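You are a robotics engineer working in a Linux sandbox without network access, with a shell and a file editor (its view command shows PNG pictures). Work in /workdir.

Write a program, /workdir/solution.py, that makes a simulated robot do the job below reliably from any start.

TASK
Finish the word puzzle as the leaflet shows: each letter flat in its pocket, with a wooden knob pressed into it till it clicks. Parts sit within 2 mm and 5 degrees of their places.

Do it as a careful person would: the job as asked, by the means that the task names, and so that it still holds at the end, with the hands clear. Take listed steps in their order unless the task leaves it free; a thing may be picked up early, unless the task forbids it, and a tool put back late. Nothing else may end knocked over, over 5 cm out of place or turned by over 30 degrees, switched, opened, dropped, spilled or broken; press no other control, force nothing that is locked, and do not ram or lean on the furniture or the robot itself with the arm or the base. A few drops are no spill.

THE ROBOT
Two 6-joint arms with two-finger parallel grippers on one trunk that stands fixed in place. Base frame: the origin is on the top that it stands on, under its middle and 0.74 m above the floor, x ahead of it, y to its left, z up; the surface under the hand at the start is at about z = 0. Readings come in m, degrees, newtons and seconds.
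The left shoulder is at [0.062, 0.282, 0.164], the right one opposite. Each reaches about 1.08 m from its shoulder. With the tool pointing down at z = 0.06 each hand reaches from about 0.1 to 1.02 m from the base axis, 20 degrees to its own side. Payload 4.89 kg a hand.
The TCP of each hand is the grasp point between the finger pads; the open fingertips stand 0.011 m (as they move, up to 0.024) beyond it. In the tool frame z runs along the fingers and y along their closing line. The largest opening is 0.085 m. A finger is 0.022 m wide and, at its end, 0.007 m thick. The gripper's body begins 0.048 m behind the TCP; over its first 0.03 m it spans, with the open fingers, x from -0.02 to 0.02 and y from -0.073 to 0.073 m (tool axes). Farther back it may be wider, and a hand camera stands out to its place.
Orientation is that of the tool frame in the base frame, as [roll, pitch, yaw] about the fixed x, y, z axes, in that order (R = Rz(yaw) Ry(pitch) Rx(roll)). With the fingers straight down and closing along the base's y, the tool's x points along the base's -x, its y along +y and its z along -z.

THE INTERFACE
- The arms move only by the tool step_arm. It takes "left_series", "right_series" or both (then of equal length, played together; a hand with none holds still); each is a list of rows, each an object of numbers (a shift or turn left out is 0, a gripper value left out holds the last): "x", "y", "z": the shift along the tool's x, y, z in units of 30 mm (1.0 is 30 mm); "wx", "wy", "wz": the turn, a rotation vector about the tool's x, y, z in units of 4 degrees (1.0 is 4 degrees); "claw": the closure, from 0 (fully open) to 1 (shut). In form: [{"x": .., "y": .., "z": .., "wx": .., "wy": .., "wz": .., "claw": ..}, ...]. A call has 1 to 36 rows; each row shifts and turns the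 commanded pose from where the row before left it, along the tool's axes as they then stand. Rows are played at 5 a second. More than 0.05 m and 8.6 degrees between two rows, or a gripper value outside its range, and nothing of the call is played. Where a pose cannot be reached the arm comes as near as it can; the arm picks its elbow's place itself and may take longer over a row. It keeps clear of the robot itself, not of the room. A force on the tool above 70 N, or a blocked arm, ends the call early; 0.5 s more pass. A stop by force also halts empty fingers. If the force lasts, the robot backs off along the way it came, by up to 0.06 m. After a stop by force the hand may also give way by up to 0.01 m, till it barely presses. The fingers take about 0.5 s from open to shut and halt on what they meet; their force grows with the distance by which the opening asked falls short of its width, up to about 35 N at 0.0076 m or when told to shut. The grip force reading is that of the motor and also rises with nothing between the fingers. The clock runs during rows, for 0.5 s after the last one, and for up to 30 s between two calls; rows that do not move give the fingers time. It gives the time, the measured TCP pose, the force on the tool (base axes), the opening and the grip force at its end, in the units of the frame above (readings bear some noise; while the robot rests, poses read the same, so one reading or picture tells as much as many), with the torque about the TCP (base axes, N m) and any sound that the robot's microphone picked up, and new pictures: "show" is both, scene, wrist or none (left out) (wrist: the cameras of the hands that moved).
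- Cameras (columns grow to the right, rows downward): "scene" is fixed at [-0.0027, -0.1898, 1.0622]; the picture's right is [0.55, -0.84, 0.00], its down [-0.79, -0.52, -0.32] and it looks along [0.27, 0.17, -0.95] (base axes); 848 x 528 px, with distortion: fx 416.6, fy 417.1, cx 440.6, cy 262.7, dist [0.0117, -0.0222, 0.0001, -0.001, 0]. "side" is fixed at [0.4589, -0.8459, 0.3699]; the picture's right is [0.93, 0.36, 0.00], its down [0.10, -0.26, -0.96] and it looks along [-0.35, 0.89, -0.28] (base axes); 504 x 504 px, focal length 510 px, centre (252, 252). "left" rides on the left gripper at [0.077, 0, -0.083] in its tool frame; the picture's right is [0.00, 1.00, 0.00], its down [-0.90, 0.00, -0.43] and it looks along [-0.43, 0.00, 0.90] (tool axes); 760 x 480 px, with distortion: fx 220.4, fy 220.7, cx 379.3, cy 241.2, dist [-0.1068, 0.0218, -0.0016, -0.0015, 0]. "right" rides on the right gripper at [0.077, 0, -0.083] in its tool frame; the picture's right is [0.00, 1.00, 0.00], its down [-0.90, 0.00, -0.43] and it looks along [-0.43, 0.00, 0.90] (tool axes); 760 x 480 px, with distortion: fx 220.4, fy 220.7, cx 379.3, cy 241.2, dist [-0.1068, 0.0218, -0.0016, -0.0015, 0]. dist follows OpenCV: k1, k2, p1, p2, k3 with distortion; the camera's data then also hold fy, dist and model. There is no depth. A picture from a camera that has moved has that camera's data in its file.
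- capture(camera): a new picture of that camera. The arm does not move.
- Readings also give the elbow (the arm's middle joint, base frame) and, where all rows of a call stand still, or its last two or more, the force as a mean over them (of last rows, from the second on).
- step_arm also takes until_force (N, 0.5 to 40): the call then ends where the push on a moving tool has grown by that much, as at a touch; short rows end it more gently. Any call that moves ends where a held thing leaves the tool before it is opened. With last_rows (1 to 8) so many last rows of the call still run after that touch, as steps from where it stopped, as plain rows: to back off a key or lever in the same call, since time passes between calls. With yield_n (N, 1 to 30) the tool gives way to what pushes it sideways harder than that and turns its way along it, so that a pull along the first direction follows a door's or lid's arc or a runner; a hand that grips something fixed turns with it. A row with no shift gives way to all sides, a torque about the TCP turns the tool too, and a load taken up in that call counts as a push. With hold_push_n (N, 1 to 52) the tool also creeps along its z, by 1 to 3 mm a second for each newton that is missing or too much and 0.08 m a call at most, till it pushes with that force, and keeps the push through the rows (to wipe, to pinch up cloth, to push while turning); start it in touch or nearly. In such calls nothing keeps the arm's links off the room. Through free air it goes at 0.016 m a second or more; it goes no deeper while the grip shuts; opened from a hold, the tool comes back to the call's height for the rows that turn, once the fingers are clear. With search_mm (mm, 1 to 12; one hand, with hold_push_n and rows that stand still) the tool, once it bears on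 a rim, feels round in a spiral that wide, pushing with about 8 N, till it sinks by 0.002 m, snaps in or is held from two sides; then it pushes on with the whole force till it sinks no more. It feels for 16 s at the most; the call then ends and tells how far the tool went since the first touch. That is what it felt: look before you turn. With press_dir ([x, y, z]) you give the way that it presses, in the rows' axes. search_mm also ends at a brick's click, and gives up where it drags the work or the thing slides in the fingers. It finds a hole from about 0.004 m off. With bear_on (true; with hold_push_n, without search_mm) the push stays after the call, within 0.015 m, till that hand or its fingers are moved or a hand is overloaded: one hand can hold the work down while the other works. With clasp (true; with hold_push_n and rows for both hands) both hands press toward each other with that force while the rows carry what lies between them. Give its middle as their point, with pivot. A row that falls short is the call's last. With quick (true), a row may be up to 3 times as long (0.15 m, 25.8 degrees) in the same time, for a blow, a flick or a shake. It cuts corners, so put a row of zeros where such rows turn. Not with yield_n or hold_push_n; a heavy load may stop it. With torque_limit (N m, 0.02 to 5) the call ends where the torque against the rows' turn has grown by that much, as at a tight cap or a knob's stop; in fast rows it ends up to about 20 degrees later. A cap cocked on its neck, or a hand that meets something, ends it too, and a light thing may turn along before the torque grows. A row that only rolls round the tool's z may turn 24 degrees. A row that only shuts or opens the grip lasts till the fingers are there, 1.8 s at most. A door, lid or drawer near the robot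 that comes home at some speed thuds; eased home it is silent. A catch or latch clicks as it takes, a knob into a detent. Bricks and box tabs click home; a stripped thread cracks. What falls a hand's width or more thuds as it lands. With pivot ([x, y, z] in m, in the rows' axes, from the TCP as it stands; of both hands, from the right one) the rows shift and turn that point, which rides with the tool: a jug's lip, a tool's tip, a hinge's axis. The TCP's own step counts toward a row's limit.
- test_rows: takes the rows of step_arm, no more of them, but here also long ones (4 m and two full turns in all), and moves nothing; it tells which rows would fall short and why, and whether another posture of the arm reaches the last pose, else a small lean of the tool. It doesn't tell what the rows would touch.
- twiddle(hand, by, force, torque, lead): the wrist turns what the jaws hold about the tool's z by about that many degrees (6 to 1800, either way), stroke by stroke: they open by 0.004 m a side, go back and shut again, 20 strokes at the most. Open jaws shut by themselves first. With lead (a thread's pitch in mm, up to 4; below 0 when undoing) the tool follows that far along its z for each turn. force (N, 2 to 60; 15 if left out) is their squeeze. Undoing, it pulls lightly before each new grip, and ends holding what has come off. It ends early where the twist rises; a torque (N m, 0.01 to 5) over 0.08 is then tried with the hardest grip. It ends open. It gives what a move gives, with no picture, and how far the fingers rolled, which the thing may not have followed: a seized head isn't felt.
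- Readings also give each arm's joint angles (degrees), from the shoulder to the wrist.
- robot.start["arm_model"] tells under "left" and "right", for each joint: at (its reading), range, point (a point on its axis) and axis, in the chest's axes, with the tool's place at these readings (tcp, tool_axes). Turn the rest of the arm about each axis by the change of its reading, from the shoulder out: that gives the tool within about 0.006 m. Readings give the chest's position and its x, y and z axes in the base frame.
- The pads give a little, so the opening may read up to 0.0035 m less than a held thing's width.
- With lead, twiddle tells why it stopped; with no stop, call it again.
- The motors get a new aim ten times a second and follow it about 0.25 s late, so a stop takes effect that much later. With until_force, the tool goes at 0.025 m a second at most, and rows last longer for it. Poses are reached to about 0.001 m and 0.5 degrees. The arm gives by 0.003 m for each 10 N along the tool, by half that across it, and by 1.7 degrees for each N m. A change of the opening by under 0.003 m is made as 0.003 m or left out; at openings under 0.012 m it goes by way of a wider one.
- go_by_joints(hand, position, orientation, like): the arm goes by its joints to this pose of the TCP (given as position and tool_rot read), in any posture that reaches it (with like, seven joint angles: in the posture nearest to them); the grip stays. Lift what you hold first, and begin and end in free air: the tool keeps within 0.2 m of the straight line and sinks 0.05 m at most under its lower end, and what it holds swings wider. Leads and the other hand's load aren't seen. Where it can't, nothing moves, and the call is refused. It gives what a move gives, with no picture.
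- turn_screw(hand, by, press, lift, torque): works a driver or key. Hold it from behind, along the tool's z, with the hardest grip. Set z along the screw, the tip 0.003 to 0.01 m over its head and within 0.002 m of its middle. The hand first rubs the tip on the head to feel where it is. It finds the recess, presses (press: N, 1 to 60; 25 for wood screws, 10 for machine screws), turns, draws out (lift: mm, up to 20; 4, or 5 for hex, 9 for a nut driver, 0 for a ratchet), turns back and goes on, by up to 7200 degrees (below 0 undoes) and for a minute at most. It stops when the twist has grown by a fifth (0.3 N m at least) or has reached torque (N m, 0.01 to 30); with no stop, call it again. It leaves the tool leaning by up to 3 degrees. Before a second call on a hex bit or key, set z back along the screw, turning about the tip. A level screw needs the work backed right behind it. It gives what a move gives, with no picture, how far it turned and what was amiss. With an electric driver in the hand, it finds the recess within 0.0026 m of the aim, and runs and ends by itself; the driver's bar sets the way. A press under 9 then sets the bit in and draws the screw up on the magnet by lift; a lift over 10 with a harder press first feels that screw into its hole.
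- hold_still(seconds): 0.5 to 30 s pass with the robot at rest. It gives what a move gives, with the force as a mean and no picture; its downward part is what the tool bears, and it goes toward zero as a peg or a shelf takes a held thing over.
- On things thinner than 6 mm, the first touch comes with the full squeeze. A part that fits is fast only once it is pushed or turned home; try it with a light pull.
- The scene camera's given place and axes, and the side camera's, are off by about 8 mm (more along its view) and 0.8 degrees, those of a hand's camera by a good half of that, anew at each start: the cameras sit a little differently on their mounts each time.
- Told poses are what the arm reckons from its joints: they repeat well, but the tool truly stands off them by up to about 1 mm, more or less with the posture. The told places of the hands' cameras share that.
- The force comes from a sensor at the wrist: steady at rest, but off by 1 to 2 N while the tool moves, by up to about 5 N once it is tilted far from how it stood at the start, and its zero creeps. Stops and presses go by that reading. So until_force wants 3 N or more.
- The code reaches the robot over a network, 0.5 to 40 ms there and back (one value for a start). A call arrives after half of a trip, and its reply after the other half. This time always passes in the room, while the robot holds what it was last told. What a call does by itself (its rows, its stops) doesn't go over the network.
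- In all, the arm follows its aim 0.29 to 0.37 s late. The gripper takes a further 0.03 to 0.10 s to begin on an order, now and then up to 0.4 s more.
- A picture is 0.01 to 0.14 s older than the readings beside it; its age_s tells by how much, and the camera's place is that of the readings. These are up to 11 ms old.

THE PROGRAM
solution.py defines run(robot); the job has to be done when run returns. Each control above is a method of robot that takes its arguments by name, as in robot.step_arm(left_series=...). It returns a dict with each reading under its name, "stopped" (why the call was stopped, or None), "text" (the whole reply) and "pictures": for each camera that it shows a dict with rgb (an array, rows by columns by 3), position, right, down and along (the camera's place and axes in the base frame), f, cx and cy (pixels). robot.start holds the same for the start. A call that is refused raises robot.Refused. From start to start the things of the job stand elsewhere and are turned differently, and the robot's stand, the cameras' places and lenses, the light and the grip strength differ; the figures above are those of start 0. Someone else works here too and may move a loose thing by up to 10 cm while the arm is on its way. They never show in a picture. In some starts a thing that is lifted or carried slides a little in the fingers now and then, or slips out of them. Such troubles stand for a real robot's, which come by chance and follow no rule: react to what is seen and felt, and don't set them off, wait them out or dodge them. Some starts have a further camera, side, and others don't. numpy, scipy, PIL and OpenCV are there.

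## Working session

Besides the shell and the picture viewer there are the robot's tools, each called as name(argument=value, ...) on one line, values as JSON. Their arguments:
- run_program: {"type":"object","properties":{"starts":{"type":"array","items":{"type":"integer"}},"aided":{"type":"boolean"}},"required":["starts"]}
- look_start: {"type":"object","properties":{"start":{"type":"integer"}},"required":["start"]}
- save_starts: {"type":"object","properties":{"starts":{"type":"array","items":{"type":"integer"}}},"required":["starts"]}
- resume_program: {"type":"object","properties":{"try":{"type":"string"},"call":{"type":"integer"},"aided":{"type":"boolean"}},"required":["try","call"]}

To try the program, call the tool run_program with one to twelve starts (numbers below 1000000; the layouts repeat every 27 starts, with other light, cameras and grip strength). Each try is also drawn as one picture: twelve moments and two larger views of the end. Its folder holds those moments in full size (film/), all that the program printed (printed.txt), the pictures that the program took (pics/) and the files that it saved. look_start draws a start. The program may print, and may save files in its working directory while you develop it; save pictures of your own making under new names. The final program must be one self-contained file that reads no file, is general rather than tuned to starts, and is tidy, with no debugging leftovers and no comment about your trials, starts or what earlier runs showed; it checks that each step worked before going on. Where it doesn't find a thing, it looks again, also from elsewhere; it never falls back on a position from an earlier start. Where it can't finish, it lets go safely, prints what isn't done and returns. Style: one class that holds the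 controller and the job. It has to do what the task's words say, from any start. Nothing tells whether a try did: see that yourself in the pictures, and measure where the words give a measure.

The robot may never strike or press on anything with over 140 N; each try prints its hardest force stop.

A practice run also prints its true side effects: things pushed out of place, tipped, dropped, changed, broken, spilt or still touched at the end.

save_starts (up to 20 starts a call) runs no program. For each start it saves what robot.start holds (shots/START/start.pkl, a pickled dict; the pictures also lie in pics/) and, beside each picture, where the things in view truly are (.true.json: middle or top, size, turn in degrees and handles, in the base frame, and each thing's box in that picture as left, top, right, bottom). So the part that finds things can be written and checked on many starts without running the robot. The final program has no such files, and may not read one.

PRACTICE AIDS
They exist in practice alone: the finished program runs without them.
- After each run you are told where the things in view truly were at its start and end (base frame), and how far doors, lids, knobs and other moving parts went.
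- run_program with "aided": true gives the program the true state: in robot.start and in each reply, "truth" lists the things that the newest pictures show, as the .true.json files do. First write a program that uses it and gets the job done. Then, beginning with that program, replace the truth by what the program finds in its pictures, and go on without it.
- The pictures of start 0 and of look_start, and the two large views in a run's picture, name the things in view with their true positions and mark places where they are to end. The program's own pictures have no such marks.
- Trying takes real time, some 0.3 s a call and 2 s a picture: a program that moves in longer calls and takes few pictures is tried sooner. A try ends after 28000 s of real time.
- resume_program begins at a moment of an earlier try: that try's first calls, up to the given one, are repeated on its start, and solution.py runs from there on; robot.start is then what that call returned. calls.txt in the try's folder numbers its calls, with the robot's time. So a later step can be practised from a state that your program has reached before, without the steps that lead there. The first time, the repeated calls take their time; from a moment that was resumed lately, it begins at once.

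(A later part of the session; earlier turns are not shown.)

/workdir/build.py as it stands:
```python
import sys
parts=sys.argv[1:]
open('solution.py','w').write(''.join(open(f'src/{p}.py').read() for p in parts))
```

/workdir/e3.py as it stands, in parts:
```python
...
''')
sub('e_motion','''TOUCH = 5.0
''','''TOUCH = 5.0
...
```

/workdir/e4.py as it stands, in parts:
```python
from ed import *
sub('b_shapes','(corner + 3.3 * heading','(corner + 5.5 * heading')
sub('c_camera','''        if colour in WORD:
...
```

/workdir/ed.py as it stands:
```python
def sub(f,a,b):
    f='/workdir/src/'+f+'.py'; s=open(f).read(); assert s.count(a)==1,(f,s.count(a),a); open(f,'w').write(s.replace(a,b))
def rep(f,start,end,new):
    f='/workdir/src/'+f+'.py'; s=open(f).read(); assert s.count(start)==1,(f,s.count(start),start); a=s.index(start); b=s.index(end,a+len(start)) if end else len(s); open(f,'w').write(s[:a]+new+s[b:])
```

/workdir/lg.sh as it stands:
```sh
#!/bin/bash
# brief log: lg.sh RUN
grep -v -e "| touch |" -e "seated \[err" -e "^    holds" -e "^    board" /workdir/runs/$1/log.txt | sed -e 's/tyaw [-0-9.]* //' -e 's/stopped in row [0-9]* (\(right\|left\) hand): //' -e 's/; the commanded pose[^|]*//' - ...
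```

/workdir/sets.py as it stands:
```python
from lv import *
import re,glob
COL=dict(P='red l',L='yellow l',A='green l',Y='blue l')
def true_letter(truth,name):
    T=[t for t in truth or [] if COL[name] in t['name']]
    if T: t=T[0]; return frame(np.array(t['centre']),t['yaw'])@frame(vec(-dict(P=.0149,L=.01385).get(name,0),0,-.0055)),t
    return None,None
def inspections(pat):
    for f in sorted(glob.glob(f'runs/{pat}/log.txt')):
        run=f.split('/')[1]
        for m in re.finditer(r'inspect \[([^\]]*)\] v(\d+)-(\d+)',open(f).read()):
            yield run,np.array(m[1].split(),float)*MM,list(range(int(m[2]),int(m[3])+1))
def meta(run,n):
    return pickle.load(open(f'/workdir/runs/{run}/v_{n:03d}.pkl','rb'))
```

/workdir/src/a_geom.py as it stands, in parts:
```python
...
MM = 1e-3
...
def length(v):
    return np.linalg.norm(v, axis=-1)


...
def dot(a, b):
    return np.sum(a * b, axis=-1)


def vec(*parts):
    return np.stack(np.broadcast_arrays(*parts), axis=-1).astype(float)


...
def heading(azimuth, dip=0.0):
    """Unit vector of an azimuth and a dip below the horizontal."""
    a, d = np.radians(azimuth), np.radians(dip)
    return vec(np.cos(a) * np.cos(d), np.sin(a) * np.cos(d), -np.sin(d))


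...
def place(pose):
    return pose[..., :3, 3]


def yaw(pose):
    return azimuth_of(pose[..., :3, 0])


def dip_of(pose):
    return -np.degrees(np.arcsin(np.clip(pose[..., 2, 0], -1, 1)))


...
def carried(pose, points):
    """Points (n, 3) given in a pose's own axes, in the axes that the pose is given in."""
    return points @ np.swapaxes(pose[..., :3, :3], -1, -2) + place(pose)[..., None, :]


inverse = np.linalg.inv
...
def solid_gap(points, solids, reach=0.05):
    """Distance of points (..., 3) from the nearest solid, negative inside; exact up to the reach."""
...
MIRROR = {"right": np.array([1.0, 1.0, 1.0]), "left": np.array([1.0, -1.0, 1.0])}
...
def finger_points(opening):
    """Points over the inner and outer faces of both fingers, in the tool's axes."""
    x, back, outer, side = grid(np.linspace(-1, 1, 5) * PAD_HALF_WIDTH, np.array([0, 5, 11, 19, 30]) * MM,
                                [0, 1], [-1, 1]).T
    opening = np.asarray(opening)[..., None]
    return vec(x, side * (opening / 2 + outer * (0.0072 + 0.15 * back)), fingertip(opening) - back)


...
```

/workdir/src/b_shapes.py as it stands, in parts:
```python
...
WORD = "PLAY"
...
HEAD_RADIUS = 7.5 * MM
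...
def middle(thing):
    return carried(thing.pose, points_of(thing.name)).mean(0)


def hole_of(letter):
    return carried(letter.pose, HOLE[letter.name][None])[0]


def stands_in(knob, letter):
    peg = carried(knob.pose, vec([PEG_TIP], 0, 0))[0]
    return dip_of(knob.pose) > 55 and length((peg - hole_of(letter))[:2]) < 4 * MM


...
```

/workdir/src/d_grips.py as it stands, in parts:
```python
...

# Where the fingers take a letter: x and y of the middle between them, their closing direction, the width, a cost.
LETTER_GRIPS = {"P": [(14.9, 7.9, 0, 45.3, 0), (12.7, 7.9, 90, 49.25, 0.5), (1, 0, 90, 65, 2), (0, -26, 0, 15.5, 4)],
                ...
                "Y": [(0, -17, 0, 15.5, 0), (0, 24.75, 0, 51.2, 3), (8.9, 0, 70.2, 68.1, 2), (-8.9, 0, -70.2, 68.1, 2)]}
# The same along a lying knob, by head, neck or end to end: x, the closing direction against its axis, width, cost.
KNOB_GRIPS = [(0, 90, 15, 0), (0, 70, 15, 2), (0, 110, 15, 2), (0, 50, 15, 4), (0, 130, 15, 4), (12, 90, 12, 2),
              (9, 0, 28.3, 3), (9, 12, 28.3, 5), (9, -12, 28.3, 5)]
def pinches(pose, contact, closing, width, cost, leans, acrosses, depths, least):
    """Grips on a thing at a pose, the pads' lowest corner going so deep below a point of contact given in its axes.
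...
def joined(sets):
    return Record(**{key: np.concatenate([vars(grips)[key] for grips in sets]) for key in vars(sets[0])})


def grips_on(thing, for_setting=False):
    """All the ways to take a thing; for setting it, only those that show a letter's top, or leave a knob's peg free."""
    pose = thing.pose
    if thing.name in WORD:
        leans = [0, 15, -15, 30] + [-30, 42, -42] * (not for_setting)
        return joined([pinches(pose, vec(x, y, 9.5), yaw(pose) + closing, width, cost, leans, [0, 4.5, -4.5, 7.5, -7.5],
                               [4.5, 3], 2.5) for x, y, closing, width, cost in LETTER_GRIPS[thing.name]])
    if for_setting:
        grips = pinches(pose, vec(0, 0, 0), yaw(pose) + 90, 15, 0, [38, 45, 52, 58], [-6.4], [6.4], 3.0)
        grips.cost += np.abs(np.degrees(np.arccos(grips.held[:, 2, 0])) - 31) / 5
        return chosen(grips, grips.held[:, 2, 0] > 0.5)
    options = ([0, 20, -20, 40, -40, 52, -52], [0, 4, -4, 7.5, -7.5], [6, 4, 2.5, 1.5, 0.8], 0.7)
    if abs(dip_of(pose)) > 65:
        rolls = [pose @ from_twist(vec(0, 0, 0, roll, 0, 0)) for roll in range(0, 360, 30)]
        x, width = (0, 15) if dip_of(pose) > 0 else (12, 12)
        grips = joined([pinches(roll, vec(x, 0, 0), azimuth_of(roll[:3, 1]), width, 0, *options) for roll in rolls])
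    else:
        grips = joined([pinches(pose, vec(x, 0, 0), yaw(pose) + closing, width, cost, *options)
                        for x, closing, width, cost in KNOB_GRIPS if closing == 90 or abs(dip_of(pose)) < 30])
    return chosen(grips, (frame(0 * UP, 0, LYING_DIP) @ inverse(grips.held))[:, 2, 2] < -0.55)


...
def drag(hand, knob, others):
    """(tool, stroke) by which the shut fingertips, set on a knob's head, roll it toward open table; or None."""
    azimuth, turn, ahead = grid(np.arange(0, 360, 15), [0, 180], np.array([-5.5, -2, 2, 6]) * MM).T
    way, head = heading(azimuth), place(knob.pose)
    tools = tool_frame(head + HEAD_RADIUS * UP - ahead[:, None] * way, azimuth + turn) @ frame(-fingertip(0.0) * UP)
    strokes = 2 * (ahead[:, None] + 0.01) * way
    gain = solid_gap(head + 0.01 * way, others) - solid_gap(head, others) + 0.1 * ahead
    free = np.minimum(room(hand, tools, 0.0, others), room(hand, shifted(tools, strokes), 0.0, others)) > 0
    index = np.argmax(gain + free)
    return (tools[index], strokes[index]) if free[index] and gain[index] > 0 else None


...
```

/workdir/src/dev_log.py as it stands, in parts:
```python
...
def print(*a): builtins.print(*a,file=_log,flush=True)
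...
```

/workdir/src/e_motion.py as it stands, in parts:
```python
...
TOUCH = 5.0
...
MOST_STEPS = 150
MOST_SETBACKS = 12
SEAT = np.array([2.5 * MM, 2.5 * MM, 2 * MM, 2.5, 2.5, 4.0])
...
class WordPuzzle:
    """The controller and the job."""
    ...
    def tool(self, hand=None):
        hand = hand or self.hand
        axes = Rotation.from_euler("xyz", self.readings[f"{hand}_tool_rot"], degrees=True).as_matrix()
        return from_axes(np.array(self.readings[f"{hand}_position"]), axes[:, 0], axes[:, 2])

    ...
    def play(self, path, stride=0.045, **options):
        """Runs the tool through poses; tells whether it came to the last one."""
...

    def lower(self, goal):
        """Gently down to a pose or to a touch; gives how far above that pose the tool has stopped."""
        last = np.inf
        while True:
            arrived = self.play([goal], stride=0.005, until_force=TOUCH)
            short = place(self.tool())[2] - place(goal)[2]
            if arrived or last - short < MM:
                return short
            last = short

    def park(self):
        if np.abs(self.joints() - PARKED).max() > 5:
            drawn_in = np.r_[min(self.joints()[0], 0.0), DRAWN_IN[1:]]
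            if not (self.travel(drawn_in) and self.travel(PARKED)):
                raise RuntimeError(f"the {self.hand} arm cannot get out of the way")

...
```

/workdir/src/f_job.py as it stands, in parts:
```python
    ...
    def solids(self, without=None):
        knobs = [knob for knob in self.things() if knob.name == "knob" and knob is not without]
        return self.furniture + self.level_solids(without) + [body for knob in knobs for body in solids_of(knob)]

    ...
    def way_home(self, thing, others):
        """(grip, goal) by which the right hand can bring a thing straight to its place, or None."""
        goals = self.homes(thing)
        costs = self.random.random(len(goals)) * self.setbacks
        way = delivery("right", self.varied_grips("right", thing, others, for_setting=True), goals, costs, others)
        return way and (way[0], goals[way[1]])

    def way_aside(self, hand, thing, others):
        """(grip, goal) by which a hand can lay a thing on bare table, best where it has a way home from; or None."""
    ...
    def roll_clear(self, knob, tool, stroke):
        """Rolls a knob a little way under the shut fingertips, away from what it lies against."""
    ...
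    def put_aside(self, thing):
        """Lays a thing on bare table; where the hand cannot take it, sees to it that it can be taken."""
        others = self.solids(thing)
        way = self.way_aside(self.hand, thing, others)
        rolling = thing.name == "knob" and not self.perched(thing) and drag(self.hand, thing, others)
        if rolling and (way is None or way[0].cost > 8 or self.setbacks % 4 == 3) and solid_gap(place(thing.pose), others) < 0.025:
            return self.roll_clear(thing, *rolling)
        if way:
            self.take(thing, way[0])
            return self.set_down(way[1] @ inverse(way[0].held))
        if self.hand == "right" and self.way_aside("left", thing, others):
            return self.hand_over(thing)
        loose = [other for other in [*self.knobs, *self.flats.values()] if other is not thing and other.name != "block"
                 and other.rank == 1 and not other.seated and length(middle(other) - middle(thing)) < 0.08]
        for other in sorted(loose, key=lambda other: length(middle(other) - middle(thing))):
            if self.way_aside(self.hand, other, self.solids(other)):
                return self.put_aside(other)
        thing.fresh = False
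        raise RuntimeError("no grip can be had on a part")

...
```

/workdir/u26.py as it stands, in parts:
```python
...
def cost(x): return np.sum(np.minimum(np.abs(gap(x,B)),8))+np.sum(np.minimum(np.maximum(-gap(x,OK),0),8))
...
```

View /workdir/v/a.png

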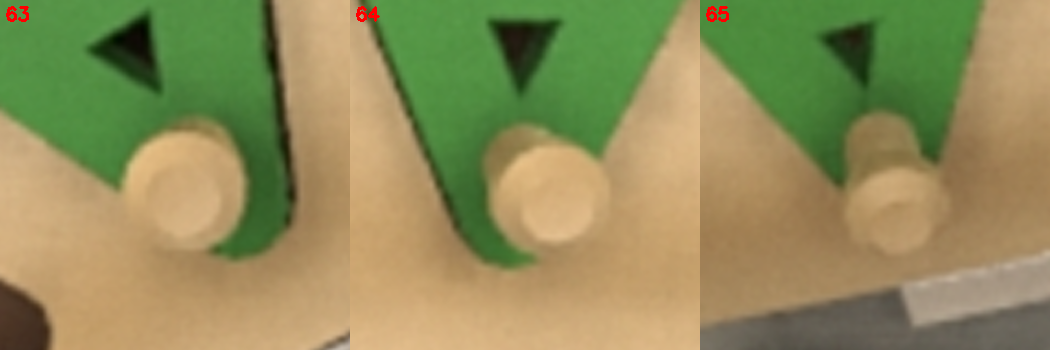

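```bash
cd /workdir && python - <<'E'
from ed import *
sub('b_shapes','length((peg - hole_of(letter))[:2]) < 4 * MM','length((peg - hole_of(letter))[:2]) < 9 * MM')
rep('e_motion','    def lower(self','    def park(','''    def lower(self, goal):
        """Gently down to a pose or to a touch that is felt twice; gives how far above that pose the tool has stopped."""
        last, force = np.inf, TOUCH
        while True:
            arrived = self.play([goal], stride=0.005, until_force=force)
            short = place(self.tool())[2] - place(goal)[2]
            if arrived or last - short < MM:
                return short
            last, force = short, TOUCH if short < 0.014 else 2 * TOUCH

''')
E
./lg.sh 022_start22 160 | grep -v "hold_push\|lower short.*\(press\|stand_in\)" | sed -n '/^PRESSED L/,$p' | head -100
```

```text
PRESSED L True 332.4
inspect [341.5 192.6 5.5] v47-49 t338.1
inspect [399.6 264.7 5.5] v50-52 t343.0
 A(398.9,260.7,-0.0 y162.8 d0.0 r-0.0) [err [ 0.9 -0.3 -0.5] tilt 0]
take right A(398.9,260.7,-0.0 y162.8 d0.0 r-0.0) az-174 lean0 w69.2 open81.2 cost2.4 v53
 <come 0.89> lower short -0.1 take
 <look 0.95> <look 0.95> in hand v54 w69.2 [-0.3 -0.2 -0. 0.7 -0.3 4.2] A(216.1,28.0,55.4 y-85.6 d-0.6 r0.8) [err [ 1. -1. -0.1] tilt 1]
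 lower short 3.5 lay_in
inspect [212.5 28.3 12. ] v55-57 t379.9
inspect [388.6 86. 7. ] v58-60 t385.6
 knob(399.6,91.1,8.0 y-156.0 d6.7) [err [0.4 0.4 0.9] tilt 83]
take right knob(399.6,91.1,8.0 y-156.0 d6.7) az-156 lean0 w15.0 open27.0 cost0.0 v61
 <come 0.99> lower short 0.4 take
 lower short 4.8 set_down
inspect [349.5 179.9 6.8] v62-64 t416.1
 knob(354.1,185.7,7.6 y-119.9 d6.8) [err [ 0.6 -0.1 -0.5] tilt 83]
take right knob(354.1,185.7,7.6 y-119.9 d6.8) az-120 lean38 w15.0 open27.0 cost5.4 v65
 <come 1.00> lower short 0.4 take
 send | the held thing left the tool| [236.5 48.4 98.6] w0.0 [-1.6 6.3 -0.2]
 travel failed [ 59.4 33.8 83.3 72.9 101.2 168.7]
Setback at the A: the arm did not get where it was going.
inspect [231.8 30. 40. ] v66-68 t443.0
inspect [ 282.6 -196. 7. ] v69-71 t451.2
 knob(282.2,-194.3,8.0 y-90.9 d6.3) [err [ 1. -0.2 1. ] tilt 83]
take right knob(282.2,-194.3,8.0 y-90.9 d6.3) az-91 lean52 w15.0 open27.0 cost3.2 v72
 <come 1.00> lower short 0.2 take
 send | the held thing left the tool| thud [ 258.3 -143.1 110.2] w0.0 [-1.3 5.1 0.1]
 travel failed [ 38.1 12.5 114.5 106.4 65.1 -131.8]
Setback at the A: the arm did not get where it was going.
inspect [ 252.2 -158.1 40. ] v73-75 t474.9
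 knob(277.9,-123.0,7.6 y-80.7 d7.1) [err [ 0.4 0.2 -0.5] tilt 83]
take right knob(277.9,-123.0,7.6 y-80.7 d7.1) az-81 lean52 w15.0 open27.0 cost5.4 v76
 <come 1.00> lower short -0.1 take
 send | the held thing left the tool| [270.6 -86. 73.2] w0.0 [-3. 5. 0.5]
 travel failed [ 69.7 14.7 115.8 124.6 120.5 101.3]
Setback at the A: the arm did not get where it was going.
inspect [ 276.7 -103.4 40. ] v77-79 t499.4
inspect [ 86.6 580. 7. ] v80-81 t506.3
scan 8 P(215.0,174.0,5.0 y-90.0 d0.0 r0.0) L(216.0,108.5,5.0 y-90.7 d0.0 r0.0) A(216.7,29.4,5.0 y-89.7 d0.0 r0.0) Y(353.0,-237.7,-0.0 y-169.0 d0.0 r-0.0) block(
inspect [307.3 -24.8 7. ] v90-92 t540.0
 knob(309.6,-31.0,8.1 y143.9 d7.1) [err [ 1.4 -0.7 -0. ] tilt 83]
ROLL knob(309.6,-31.0,8.1 y143.9 d7.1) [-22.6 22.6 -0. ] v93
 lower short 1.9 roll_clear
inspect [291.7 -15. 7.1] v94-96 t560.0
 knob(309.6,-29.7,7.7 y144.1 d7.0) [err [ 1.4 -0.4 -0.4] tilt 83]
ROLL knob(309.6,-29.7,7.7 y144.1 d7.0) [-22.6 22.6 -0. ] v97
 lower short 2.2 roll_clear
inspect [291.8 -13.7 6.7] v98-100 t585.1
 knob(306.1,-9.9,7.8 y50.9 d6.3) [err [ 0.7 0.1 -0.2] tilt 83]
 knob(302.1,-35.0,8.0 y136.9 d6.3) [err [0.6 0.1 0. ] tilt 83]
ROLL knob(306.1,-9.9,7.8 y50.9 d6.3) [ 0. 32. -0.] v101
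 lower short 2.6 roll_clear
inspect [310.8 12. 6.9] v102-104 t611.8
 knob(304.1,-7.0,8.2 y48.1 d7.5) [err [ 1.1 -0.4 -0. ] tilt 83]
 knob(302.2,-35.0,8.0 y137.4 d6.6) [err [ 0.6 0. -0.1] tilt 83]
ROLL knob(304.1,-7.0,8.2 y48.1 d7.5) [ 0. 32. -0.] v105
 lower short 1.8 roll_clear
inspect [309.3 14.3 7.1] v106-108 t639.7
 knob(302.2,-35.0,8.2 y136.9 d6.1) [err [0.7 0.1 0.2] tilt 83]
 knob(302.2,-3.1,8.1 y43.2 d6.4) [err [ 0.7 -0. 0.1] tilt 83]
ROLL knob(302.2,-3.1,8.1 y43.2 d6.4) [ 0. 32. -0.] v109
 lower short 2.0 roll_clear
inspect [296.4 -29.6 7.3] v110-112 t663.8
 knob(302.1,-35.1,8.0 y137.1 d6.1) [err [0.6 0. 0.1] tilt 83]
 knob(305.1,5.9,7.9 y27.0 d7.8) [err [ 1. -0. -0.3] tilt 83]
take right knob(302.1,-35.1,8.0 y137.1 d6.1) az-43 lean0 w15.0 open27.0 cost0.7 v113
 <come 0.96> lower short -0.2 take
 lower short 4.2 set_down
inspect [ 410.6 -148.7 6.9] v114-116 t700.2
 knob(415.3,-154.7,7.8 y121.5 d6.7) [err [ 0.7 -0.1 -0.3] tilt 83]
take right knob(415.3,-154.7,7.8 y121.5 d6.7) az122 lean52 w15.0 open27.0 cost3.2 v117
 <come 1.00> lower short -0.1 take
 <look 0.76> <look 0.88> in hand v118 w14.4 [ 2.2 -0.1 -0.3 0. 4.5 0.1] knob(230.2,29.7,88.5 y147.6 d85.2) [err [-1.4 1.1 -0.5] tilt 0]
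inspect [212.3 29.3 10.5] v119-121 t788.2
 knob(230.2,30.6,37.0 y-11.9 d85.2) [err [1. 0.4 0.1] tilt 3]
press A
PRESSED A True 811.3
inspect [ 354.5 -242.8 5.5] v122-124 t817.1
 Y(353.1,-237.9,-0.0 y-169.2 d0.0 r-0.0) [err [ 0.1 0.1 -0.5] tilt 0]
take right Y(353.1,-237.9,-0.0 y-169.2 d0.0 r-0.0) az-79 lean0 w15.5 open27.5 cost0.4 v125
 <come 0.99> lower short 0.3 take
 <look 0.90> <look 0.95> in hand v126 w15.6 [ 0.7 2.4 -0.1 -0.8 -0.1 -0.1] Y(218.4,-35.7,55.3 y-89.8 d-0.2 r-1.0) [err [ 2.5 -0.7 -0.2] tilt 0]
 lower short 2.8 lay_in
inspect [221.7 -36.2 11.3] v127-129 t849.9
inspect [312.2 9.5 6.8] v130-132 t859.1
 knob(304.2,5.6,8.0 y26.6 d6.7) [err [ 0.2 -0.4 -0.1] tilt 83]
take right knob(304.2,5.6,8.0 y26.6 d6.7) az27 lean45 w15.0 open27.0 cost4.3 v133
 <come 0.98> lower short 1.0 take
 <look 0.73> <look 0.72> in hand v134 w14.8 [-0.3 0.3 -0. 0. 0.1 0.4] knob(214.5,-35.2,89.8 y-104.5 d89.5) [err [ 0.5 -0.3 0.8] tilt 1]
inspect [220. -35.6 10.5] v135-137 t902.6
 knob(215.2,-36.0,38.8 y104.4 d84.0) [err [1. 0.9 0.9] tilt 1]
press Y
PRESSED Y True 926.4
 <look 0.99> <look 0.99> <look 0.99> <look 1.00>
```

```bash
cd /workdir && python - <<'E'
import glob,re
for fn in sorted(glob.glob('runs/02[02]*/log.txt')):
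    L=open(fn).read().split('\n'); last='';hold='';prev=''
    for i,l in enumerate(L):
        if l.startswith('take'): last=l; hold=''; done=False
        if 'holds' in l: hold=l.strip()
        if ('left the tool' in l or 'slipped' in l or 'not the one' in l) and not done:
            done=True
            print(fn[5:16],re.sub(r'\([^)]*\)','',last[11:]),'|',hold[:12],'|',re.sub(' +',' ',l.split('|')[-1])[:60])
E
grep -h "^take" runs/02[02]*/log.txt | awk '{print substr($3,1,1), $(NF-4), $(NF-3)}' | sort | uniq -c | sort -k2,2 -k1,1nr | awk '{printf "%s:%s/%s/%s  ",$1,$2,$3,$4}'; grep -v "^ *$" runs/022_start22/calls.txt | head -3
```

```text
020_start0/ L az-96 lean0 w15.5 open27.5 cost0.8 v38 |  | Setback at the L: the grip is not the one planned.
020_start10 L az-98 lean-30 w65.0 open77.0 cost4.4 v30 |  | Setback at the L: the grip is not the one planned.
020_start10 L az88 lean30 w65.0 open77.0 cost4.4 v34 |  | Setback at the L: the grip is not the one planned.
020_start10 L az94 lean42 w65.0 open77.0 cost7.2 v38 |  | Setback at the L: the grip is not the one planned.
020_start2/ P az13 lean-42 w45.3 open57.3 cost4.9 v14 | holds w45.1  |  [216.7 158.2 94.1] w33.3 [-0.4 -0. 1.1]
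020_start7/ knob az-155 lean45 w15.0 open27.0 cost4.2 v26 | holds w14.4  |  [170.3 185.3 101. ] w0.0 [-0.3 0.4 1.6]
020_start7/ knob az119 lean52 w15.0 open27.0 cost3.3 v149 | holds w14.4  |  [ 270. -120.6 79.2] w0.0 [1.6 0. 0.9]
020_start7/ knob az13 lean38 w15.0 open27.0 cost7.0 v170 | holds w14.7  |  [185.5 -36.9 61.3] w0.0 [1. 0.8 2.1]
022_start13 L az-70 lean-30 w65.0 open77.0 cost6.4 v53 |  |  [ 85.8 297.1 30.3] w52.9 [ 0.2 -1.5 9.4]
022_start14 P az172 lean30 w49.2 open61.2 cost4.4 v18 |  | Setback at the P: the grip is not the one planned.
022_start14 P az172 lean30 w49.2 open61.2 cost4.4 v22 |  | Setback at the P: the grip is not the one planned.
022_start14 P az172 lean30 w49.2 open61.2 cost5.7 v26 |  |  [ 95.8 -45.7 33. ] w37.1 [ 2.5 -2.1 12.5]
022_start14 P az172 lean42 w49.2 open61.2 cost6.1 v30 |  | Setback at the P: the grip is not the one planned.
022_start14 P az178 lean42 w49.2 open61.2 cost8.4 v34 |  | Setback at the P: the grip is not the one planned.
022_start14 P az178 lean42 w49.2 open61.2 cost11.3 v38 |  |  [ 73.7 -44.4 64.7] w38.1 [-2.2 0.8 -1.1]
022_start14 P az-9 lean-42 w49.2 open56.2 cost10.3 v42 |  | Setback at the P: the grip is not the one planned.
022_start14 P az166 lean42 w49.2 open56.2 cost10.1 v46 |  |  [ 67.6 -51.4 64.5] w38.5 [-2.3 0.6 -1. ]
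022_start14 P az165 lean42 w49.2 open56.2 cost14.0 v50 |  | Setback at the P: the grip is not the one planned.
022_start14 P az-18 lean-42 w49.2 open61.2 cost10.9 v54 |  | Setback at the P: the grip is not the one planned.
022_start14 P az159 lean42 w49.2 open61.2 cost8.3 v63 |  | Setback at the P: the grip is not the one planned.
022_start15 knob az167 lean0 w28.3 open40.3 cost8.6 v22 |  |  [188.2 68.4 39.6] w16.0 [-1. -0.9 9.8]
022_start19 A az-105 lean0 w53.9 open65.9 cost0.4 v50 |  | Setback at the A: the grip is not the one planned.
022_start22 knob az-120 lean38 w15.0 open27.0 cost5.4 v65 | holds w14.4  |  [236.5 48.4 98.6] w0.0 [-1.6 6.3 -0.2]
022_start22 knob az-91 lean52 w15.0 open27.0 cost3.2 v72 | holds w14.4  |  thud [ 258.3 -143.1 110.2] w0.0 [-1.3 5.1 0.1]
022_start22 knob az-81 lean52 w15.0 open27.0 cost5.4 v76 | holds w14.8  |  [270.6 -86. 73.2] w0.0 [-3. 5. 0.5]
39:A/lean0/w53.9  3:A/lean15/w53.9  1:A/lean0/w69.2  1:A/lean30/w53.9  20:L/lean0/w15.5  7:L/lean-15/w15.5  2:L/lean-30/w15.5  2:L/lean-30/w65.0  1:L/lean0/w65.0  1:L/lean30/w15.5  1:L/lean30/w65.0  1:L/lean42/w65.0  19:P/lean0/w45.3  6:P/lean42/w49.2  3:P/lean30/w49.2  2:P/lean-42/w49.2  2:P/lean0/w15.5  2:P/lean15/w45.3  2:P/lean30/w65.0  1:P/lean-42/w45.3  1:P/lean30/w45.3  22:Y/lean0/w15.5  1:Y/lean-15/w15.5  69:k/lean52/w15.0  32:k/lean0/w15.0  23:k/lean45/w15.0  11:k/lean-20/w15.0  11:k/lean0/w28.3  10:k/lean38/w15.0  8:k/lean52/w28.3  2:k/lean-40/w12.0  2:k/lean0/w12.0  2:k/lean20/w15.0  1:k/lean40/w15.0  1 1.3 s step_arm
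2 3.8 s step_arm
3 5.6 s step_arm
```

```bash
cd /workdir && python - <<'E'
from ed import *
rep('d_grips','# Where the fingers take a letter','# The same along','''# Where the fingers take a letter: x and y of the middle between them, their closing direction, the width, a cost,
# and how far within the pads' edges the contact has to lie, which is most where a round end could be squeezed out.
LETTER_GRIPS = {"P": [(14.9, 7.9, 0, 45.3, 0, 3.4), (11.5, 7.9, 90, 49.25, 1, 3.4), (12.7, 7.9, 90, 49.25, 2, 3.4),
                      (1, 0, 90, 65, 2, 4.4), (0, -26, 0, 15.5, 4, 2.5)],
                "L": [(0, -3, 0, 15.5, 0, 2.5), (0, 10, 0, 15.5, 2, 2.5), (21, -24.75, 90, 15.5, 3, 2.5), (1, 0, 90, 65, 3, 4.4)],
                "A": [(3.14, -17.29, -22.84, 53.9, 0, 4.4), (-3.14, -17.29, 22.84, 53.9, 0, 4.4), (0, -24.75, 0, 57.2, 3, 4.4),
                      (10.4, 0, 112.84, 69.2, 2, 4.4), (-10.4, 0, 67.16, 69.2, 2, 4.4)],
                "Y": [(0, -17, 0, 15.5, 0, 2.5), (0, 24.75, 0, 51.2, 3, 4.4), (8.9, 0, 70.2, 68.1, 2, 4.4),
                      (-8.9, 0, -70.2, 68.1, 2, 4.4)]}
# A lying knob is taken by head, neck or end to end: x, the closing direction against its axis, the width, a cost.
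''')
sub('d_grips','''# The same along a lying knob, by head, neck or end to end: x, the closing direction against its axis, width, cost.
''','')
rep('d_grips','        leans = [0, 15, -15, 30]','    if for_setting:','''        leans, depths = ([0, 15, -15, 30], [4.5, 3]) if for_setting else ([0, 15, -15, 30, -30, 42, -42], [8, 4.5, 3])
        return joined([pinches(pose, vec(x, y, 9.5), yaw(pose) + closing, width, cost, leans, [0, 4.5, -4.5, 7.5, -7.5],
                               depths, least) for x, y, closing, width, cost, least in LETTER_GRIPS[thing.name]])
''')
sub('d_grips','''    gain = solid_gap(head + 0.01 * way, others) - solid_gap(head, others) + 0.1 * ahead
''','''    axis = heading(yaw(knob.pose))
    rolled = 0.01 * (way - 0.8 * dot(way, axis)[:, None] * axis)
    gain = solid_gap(head + rolled, others) - solid_gap(head, others) + 0.1 * ahead
''')
rep('f_job','        rolling = thing.name == "knob"','        if way:\n            self.take','''        hemmed_in = thing.name == "knob" and solid_gap(place(thing.pose), others) < 0.025
        on_table = place(thing.pose)[2] < HEAD_RADIUS + 2 * MM
        doubtful = way is None or (on_table and (way[0].cost > 8 or self.setbacks % 4 == 3))
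        roll = hemmed_in and doubtful and self.setbacks % 4 != 2 and drag(self.hand, thing, others)
        if roll:
            self.setbacks += 1
            return self.roll_clear(thing, *roll)
''')
sub('e_motion','MOST_SETBACKS = 12','MOST_SETBACKS = 16')
E
cat > u30.py <<'E'
from sets import *
# replan at a logged moment: u30.py RUN n name
run,n,name=sys.argv[1],int(sys.argv[2]),sys.argv[3]
d=meta(run,n)
c=WordPuzzle.__new__(WordPuzzle)
for k in ('cameras','flats','knobs','fixed','furniture','hand'): setattr(c,k,d[k])
c.setbacks=0; c.random=np.random.default_rng(0)
th=c.flats[name] if name in WORD else min(c.knobs,key=lambda k:length(middle(k)[:2]-np.array(eval(name))*1e-3))
o=c.solids(th)
def show(w):
    if not w: return None
    g=w[0]; con=carried(inverse(g.tool),middle(th)[None])[0]
    return f"az{yaw(g.tool):.0f} lean{-dip_of(g.tool):.0f} w{g.width*1e3:.1f} open{g.opening*1e3:.1f} cost{g.cost:.1f} low z {carried(g.tool,finger_points(g.width))[:,2].min()*1e3:.1f} tcp {place(inverse(th.pose)@g.tool)*1e3}"
print('home',show(c.way_home(th,o)))
for h in MIRROR: print(h,show(c.way_aside(h,th,o)), th.name=='knob' and (drag(h,th,o) or [0,0])[1])
E
python u30.py 022_start14 18 P; python u30.py 022_start13 53 L; python u30.py 022_start15 53 195,60;  python u30.py 022_start22 93 309,-31; python u30.py 020_start10 30 L; python u30.py 020_start2 14 P
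```

```text
home az-98 lean0 w15.5 open27.5 cost6.0 low z 5.0 tcp [ -0.   -33.5   29.46]
right az82 lean15 w45.3 open57.3 cost0.6 low z 1.5 tcp [14.9   3.62 25.48] False
left az-98 lean-15 w45.3 open57.3 cost0.6 low z 1.5 tcp [14.9   3.62 25.48] False
home az-70 lean0 w15.5 open27.5 cost5.0 low z 5.0 tcp [ 28.5  -24.75  29.46]
right az-70 lean-15 w15.5 open27.5 cost4.7 low z 1.5 tcp [ 30.61 -24.75  27.97] False
left az110 lean42 w15.5 open27.5 cost5.2 low z 1.5 tcp [ 30.73 -24.75  27.03] False
home None
right None [-0.03 -0.02 -0.  ]
left None [-0.03 -0.02 -0.  ]
home az144 lean45 w15.0 open19.0 cost10.3 low z 1.7 tcp [-11.87   0.02  17.34]
right az-36 lean0 w15.0 open27.0 cost0.4 low z 2.1 tcp [ 1.67  0.02 18.82] [-0.02 -0.02 -0.  ]
left az144 lean0 w15.0 open27.0 cost0.4 low z 2.1 tcp [ 1.67  0.02 18.82] [-0.02 -0.02 -0.  ]
home az82 lean30 w15.5 open27.5 cost7.1 low z 5.0 tcp [ 25.15 -24.75  31.68]
right az-98 lean-42 w15.5 open27.5 cost5.2 low z 1.5 tcp [ 30.73 -24.75  27.03] False
left az172 lean0 w15.5 open27.5 cost1.6 low z 5.0 tcp [ 0.    1.5  29.46] False
home az-77 lean0 w49.2 open61.2 cost8.4 low z 5.0 tcp [20.2   7.9  26.23]
right az-167 lean42 w45.3 open57.3 cost3.6 low z 1.5 tcp [14.9  15.91 25.12] False
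left az-167 lean42 w45.3 open57.3 cost3.6 low z 1.5 tcp [14.9  15.91 25.12] False
```

```bash
cd /workdir && python - <<'E'
from ed import *
sub('d_grips','(0, -26, 0, 15.5, 4, 2.5)','(0, -24.75, 0, 15.5, 4, 3.4)')
E
python u30.py 022_start14 18 P; ./mk.sh dev_log && python -c "import ast;ast.parse(open('solution.py').read())" && python -m pyflakes solution.py 2>/dev/null | head; cat mk.sh
```

```text
home az-98 lean0 w15.5 open27.5 cost6.0 low z 5.0 tcp [ -0.   -32.25  29.46]
right az82 lean15 w45.3 open57.3 cost0.6 low z 1.5 tcp [14.9   3.62 25.48] False
left az82 lean15 w45.3 open57.3 cost0.6 low z 1.5 tcp [14.9   3.62 25.48] False
#!/bin/bash
cd /workdir && python build.py a_geom b_shapes c_camera d_find d_grips e_motion f_job "$@" && python -c "import solution"
```

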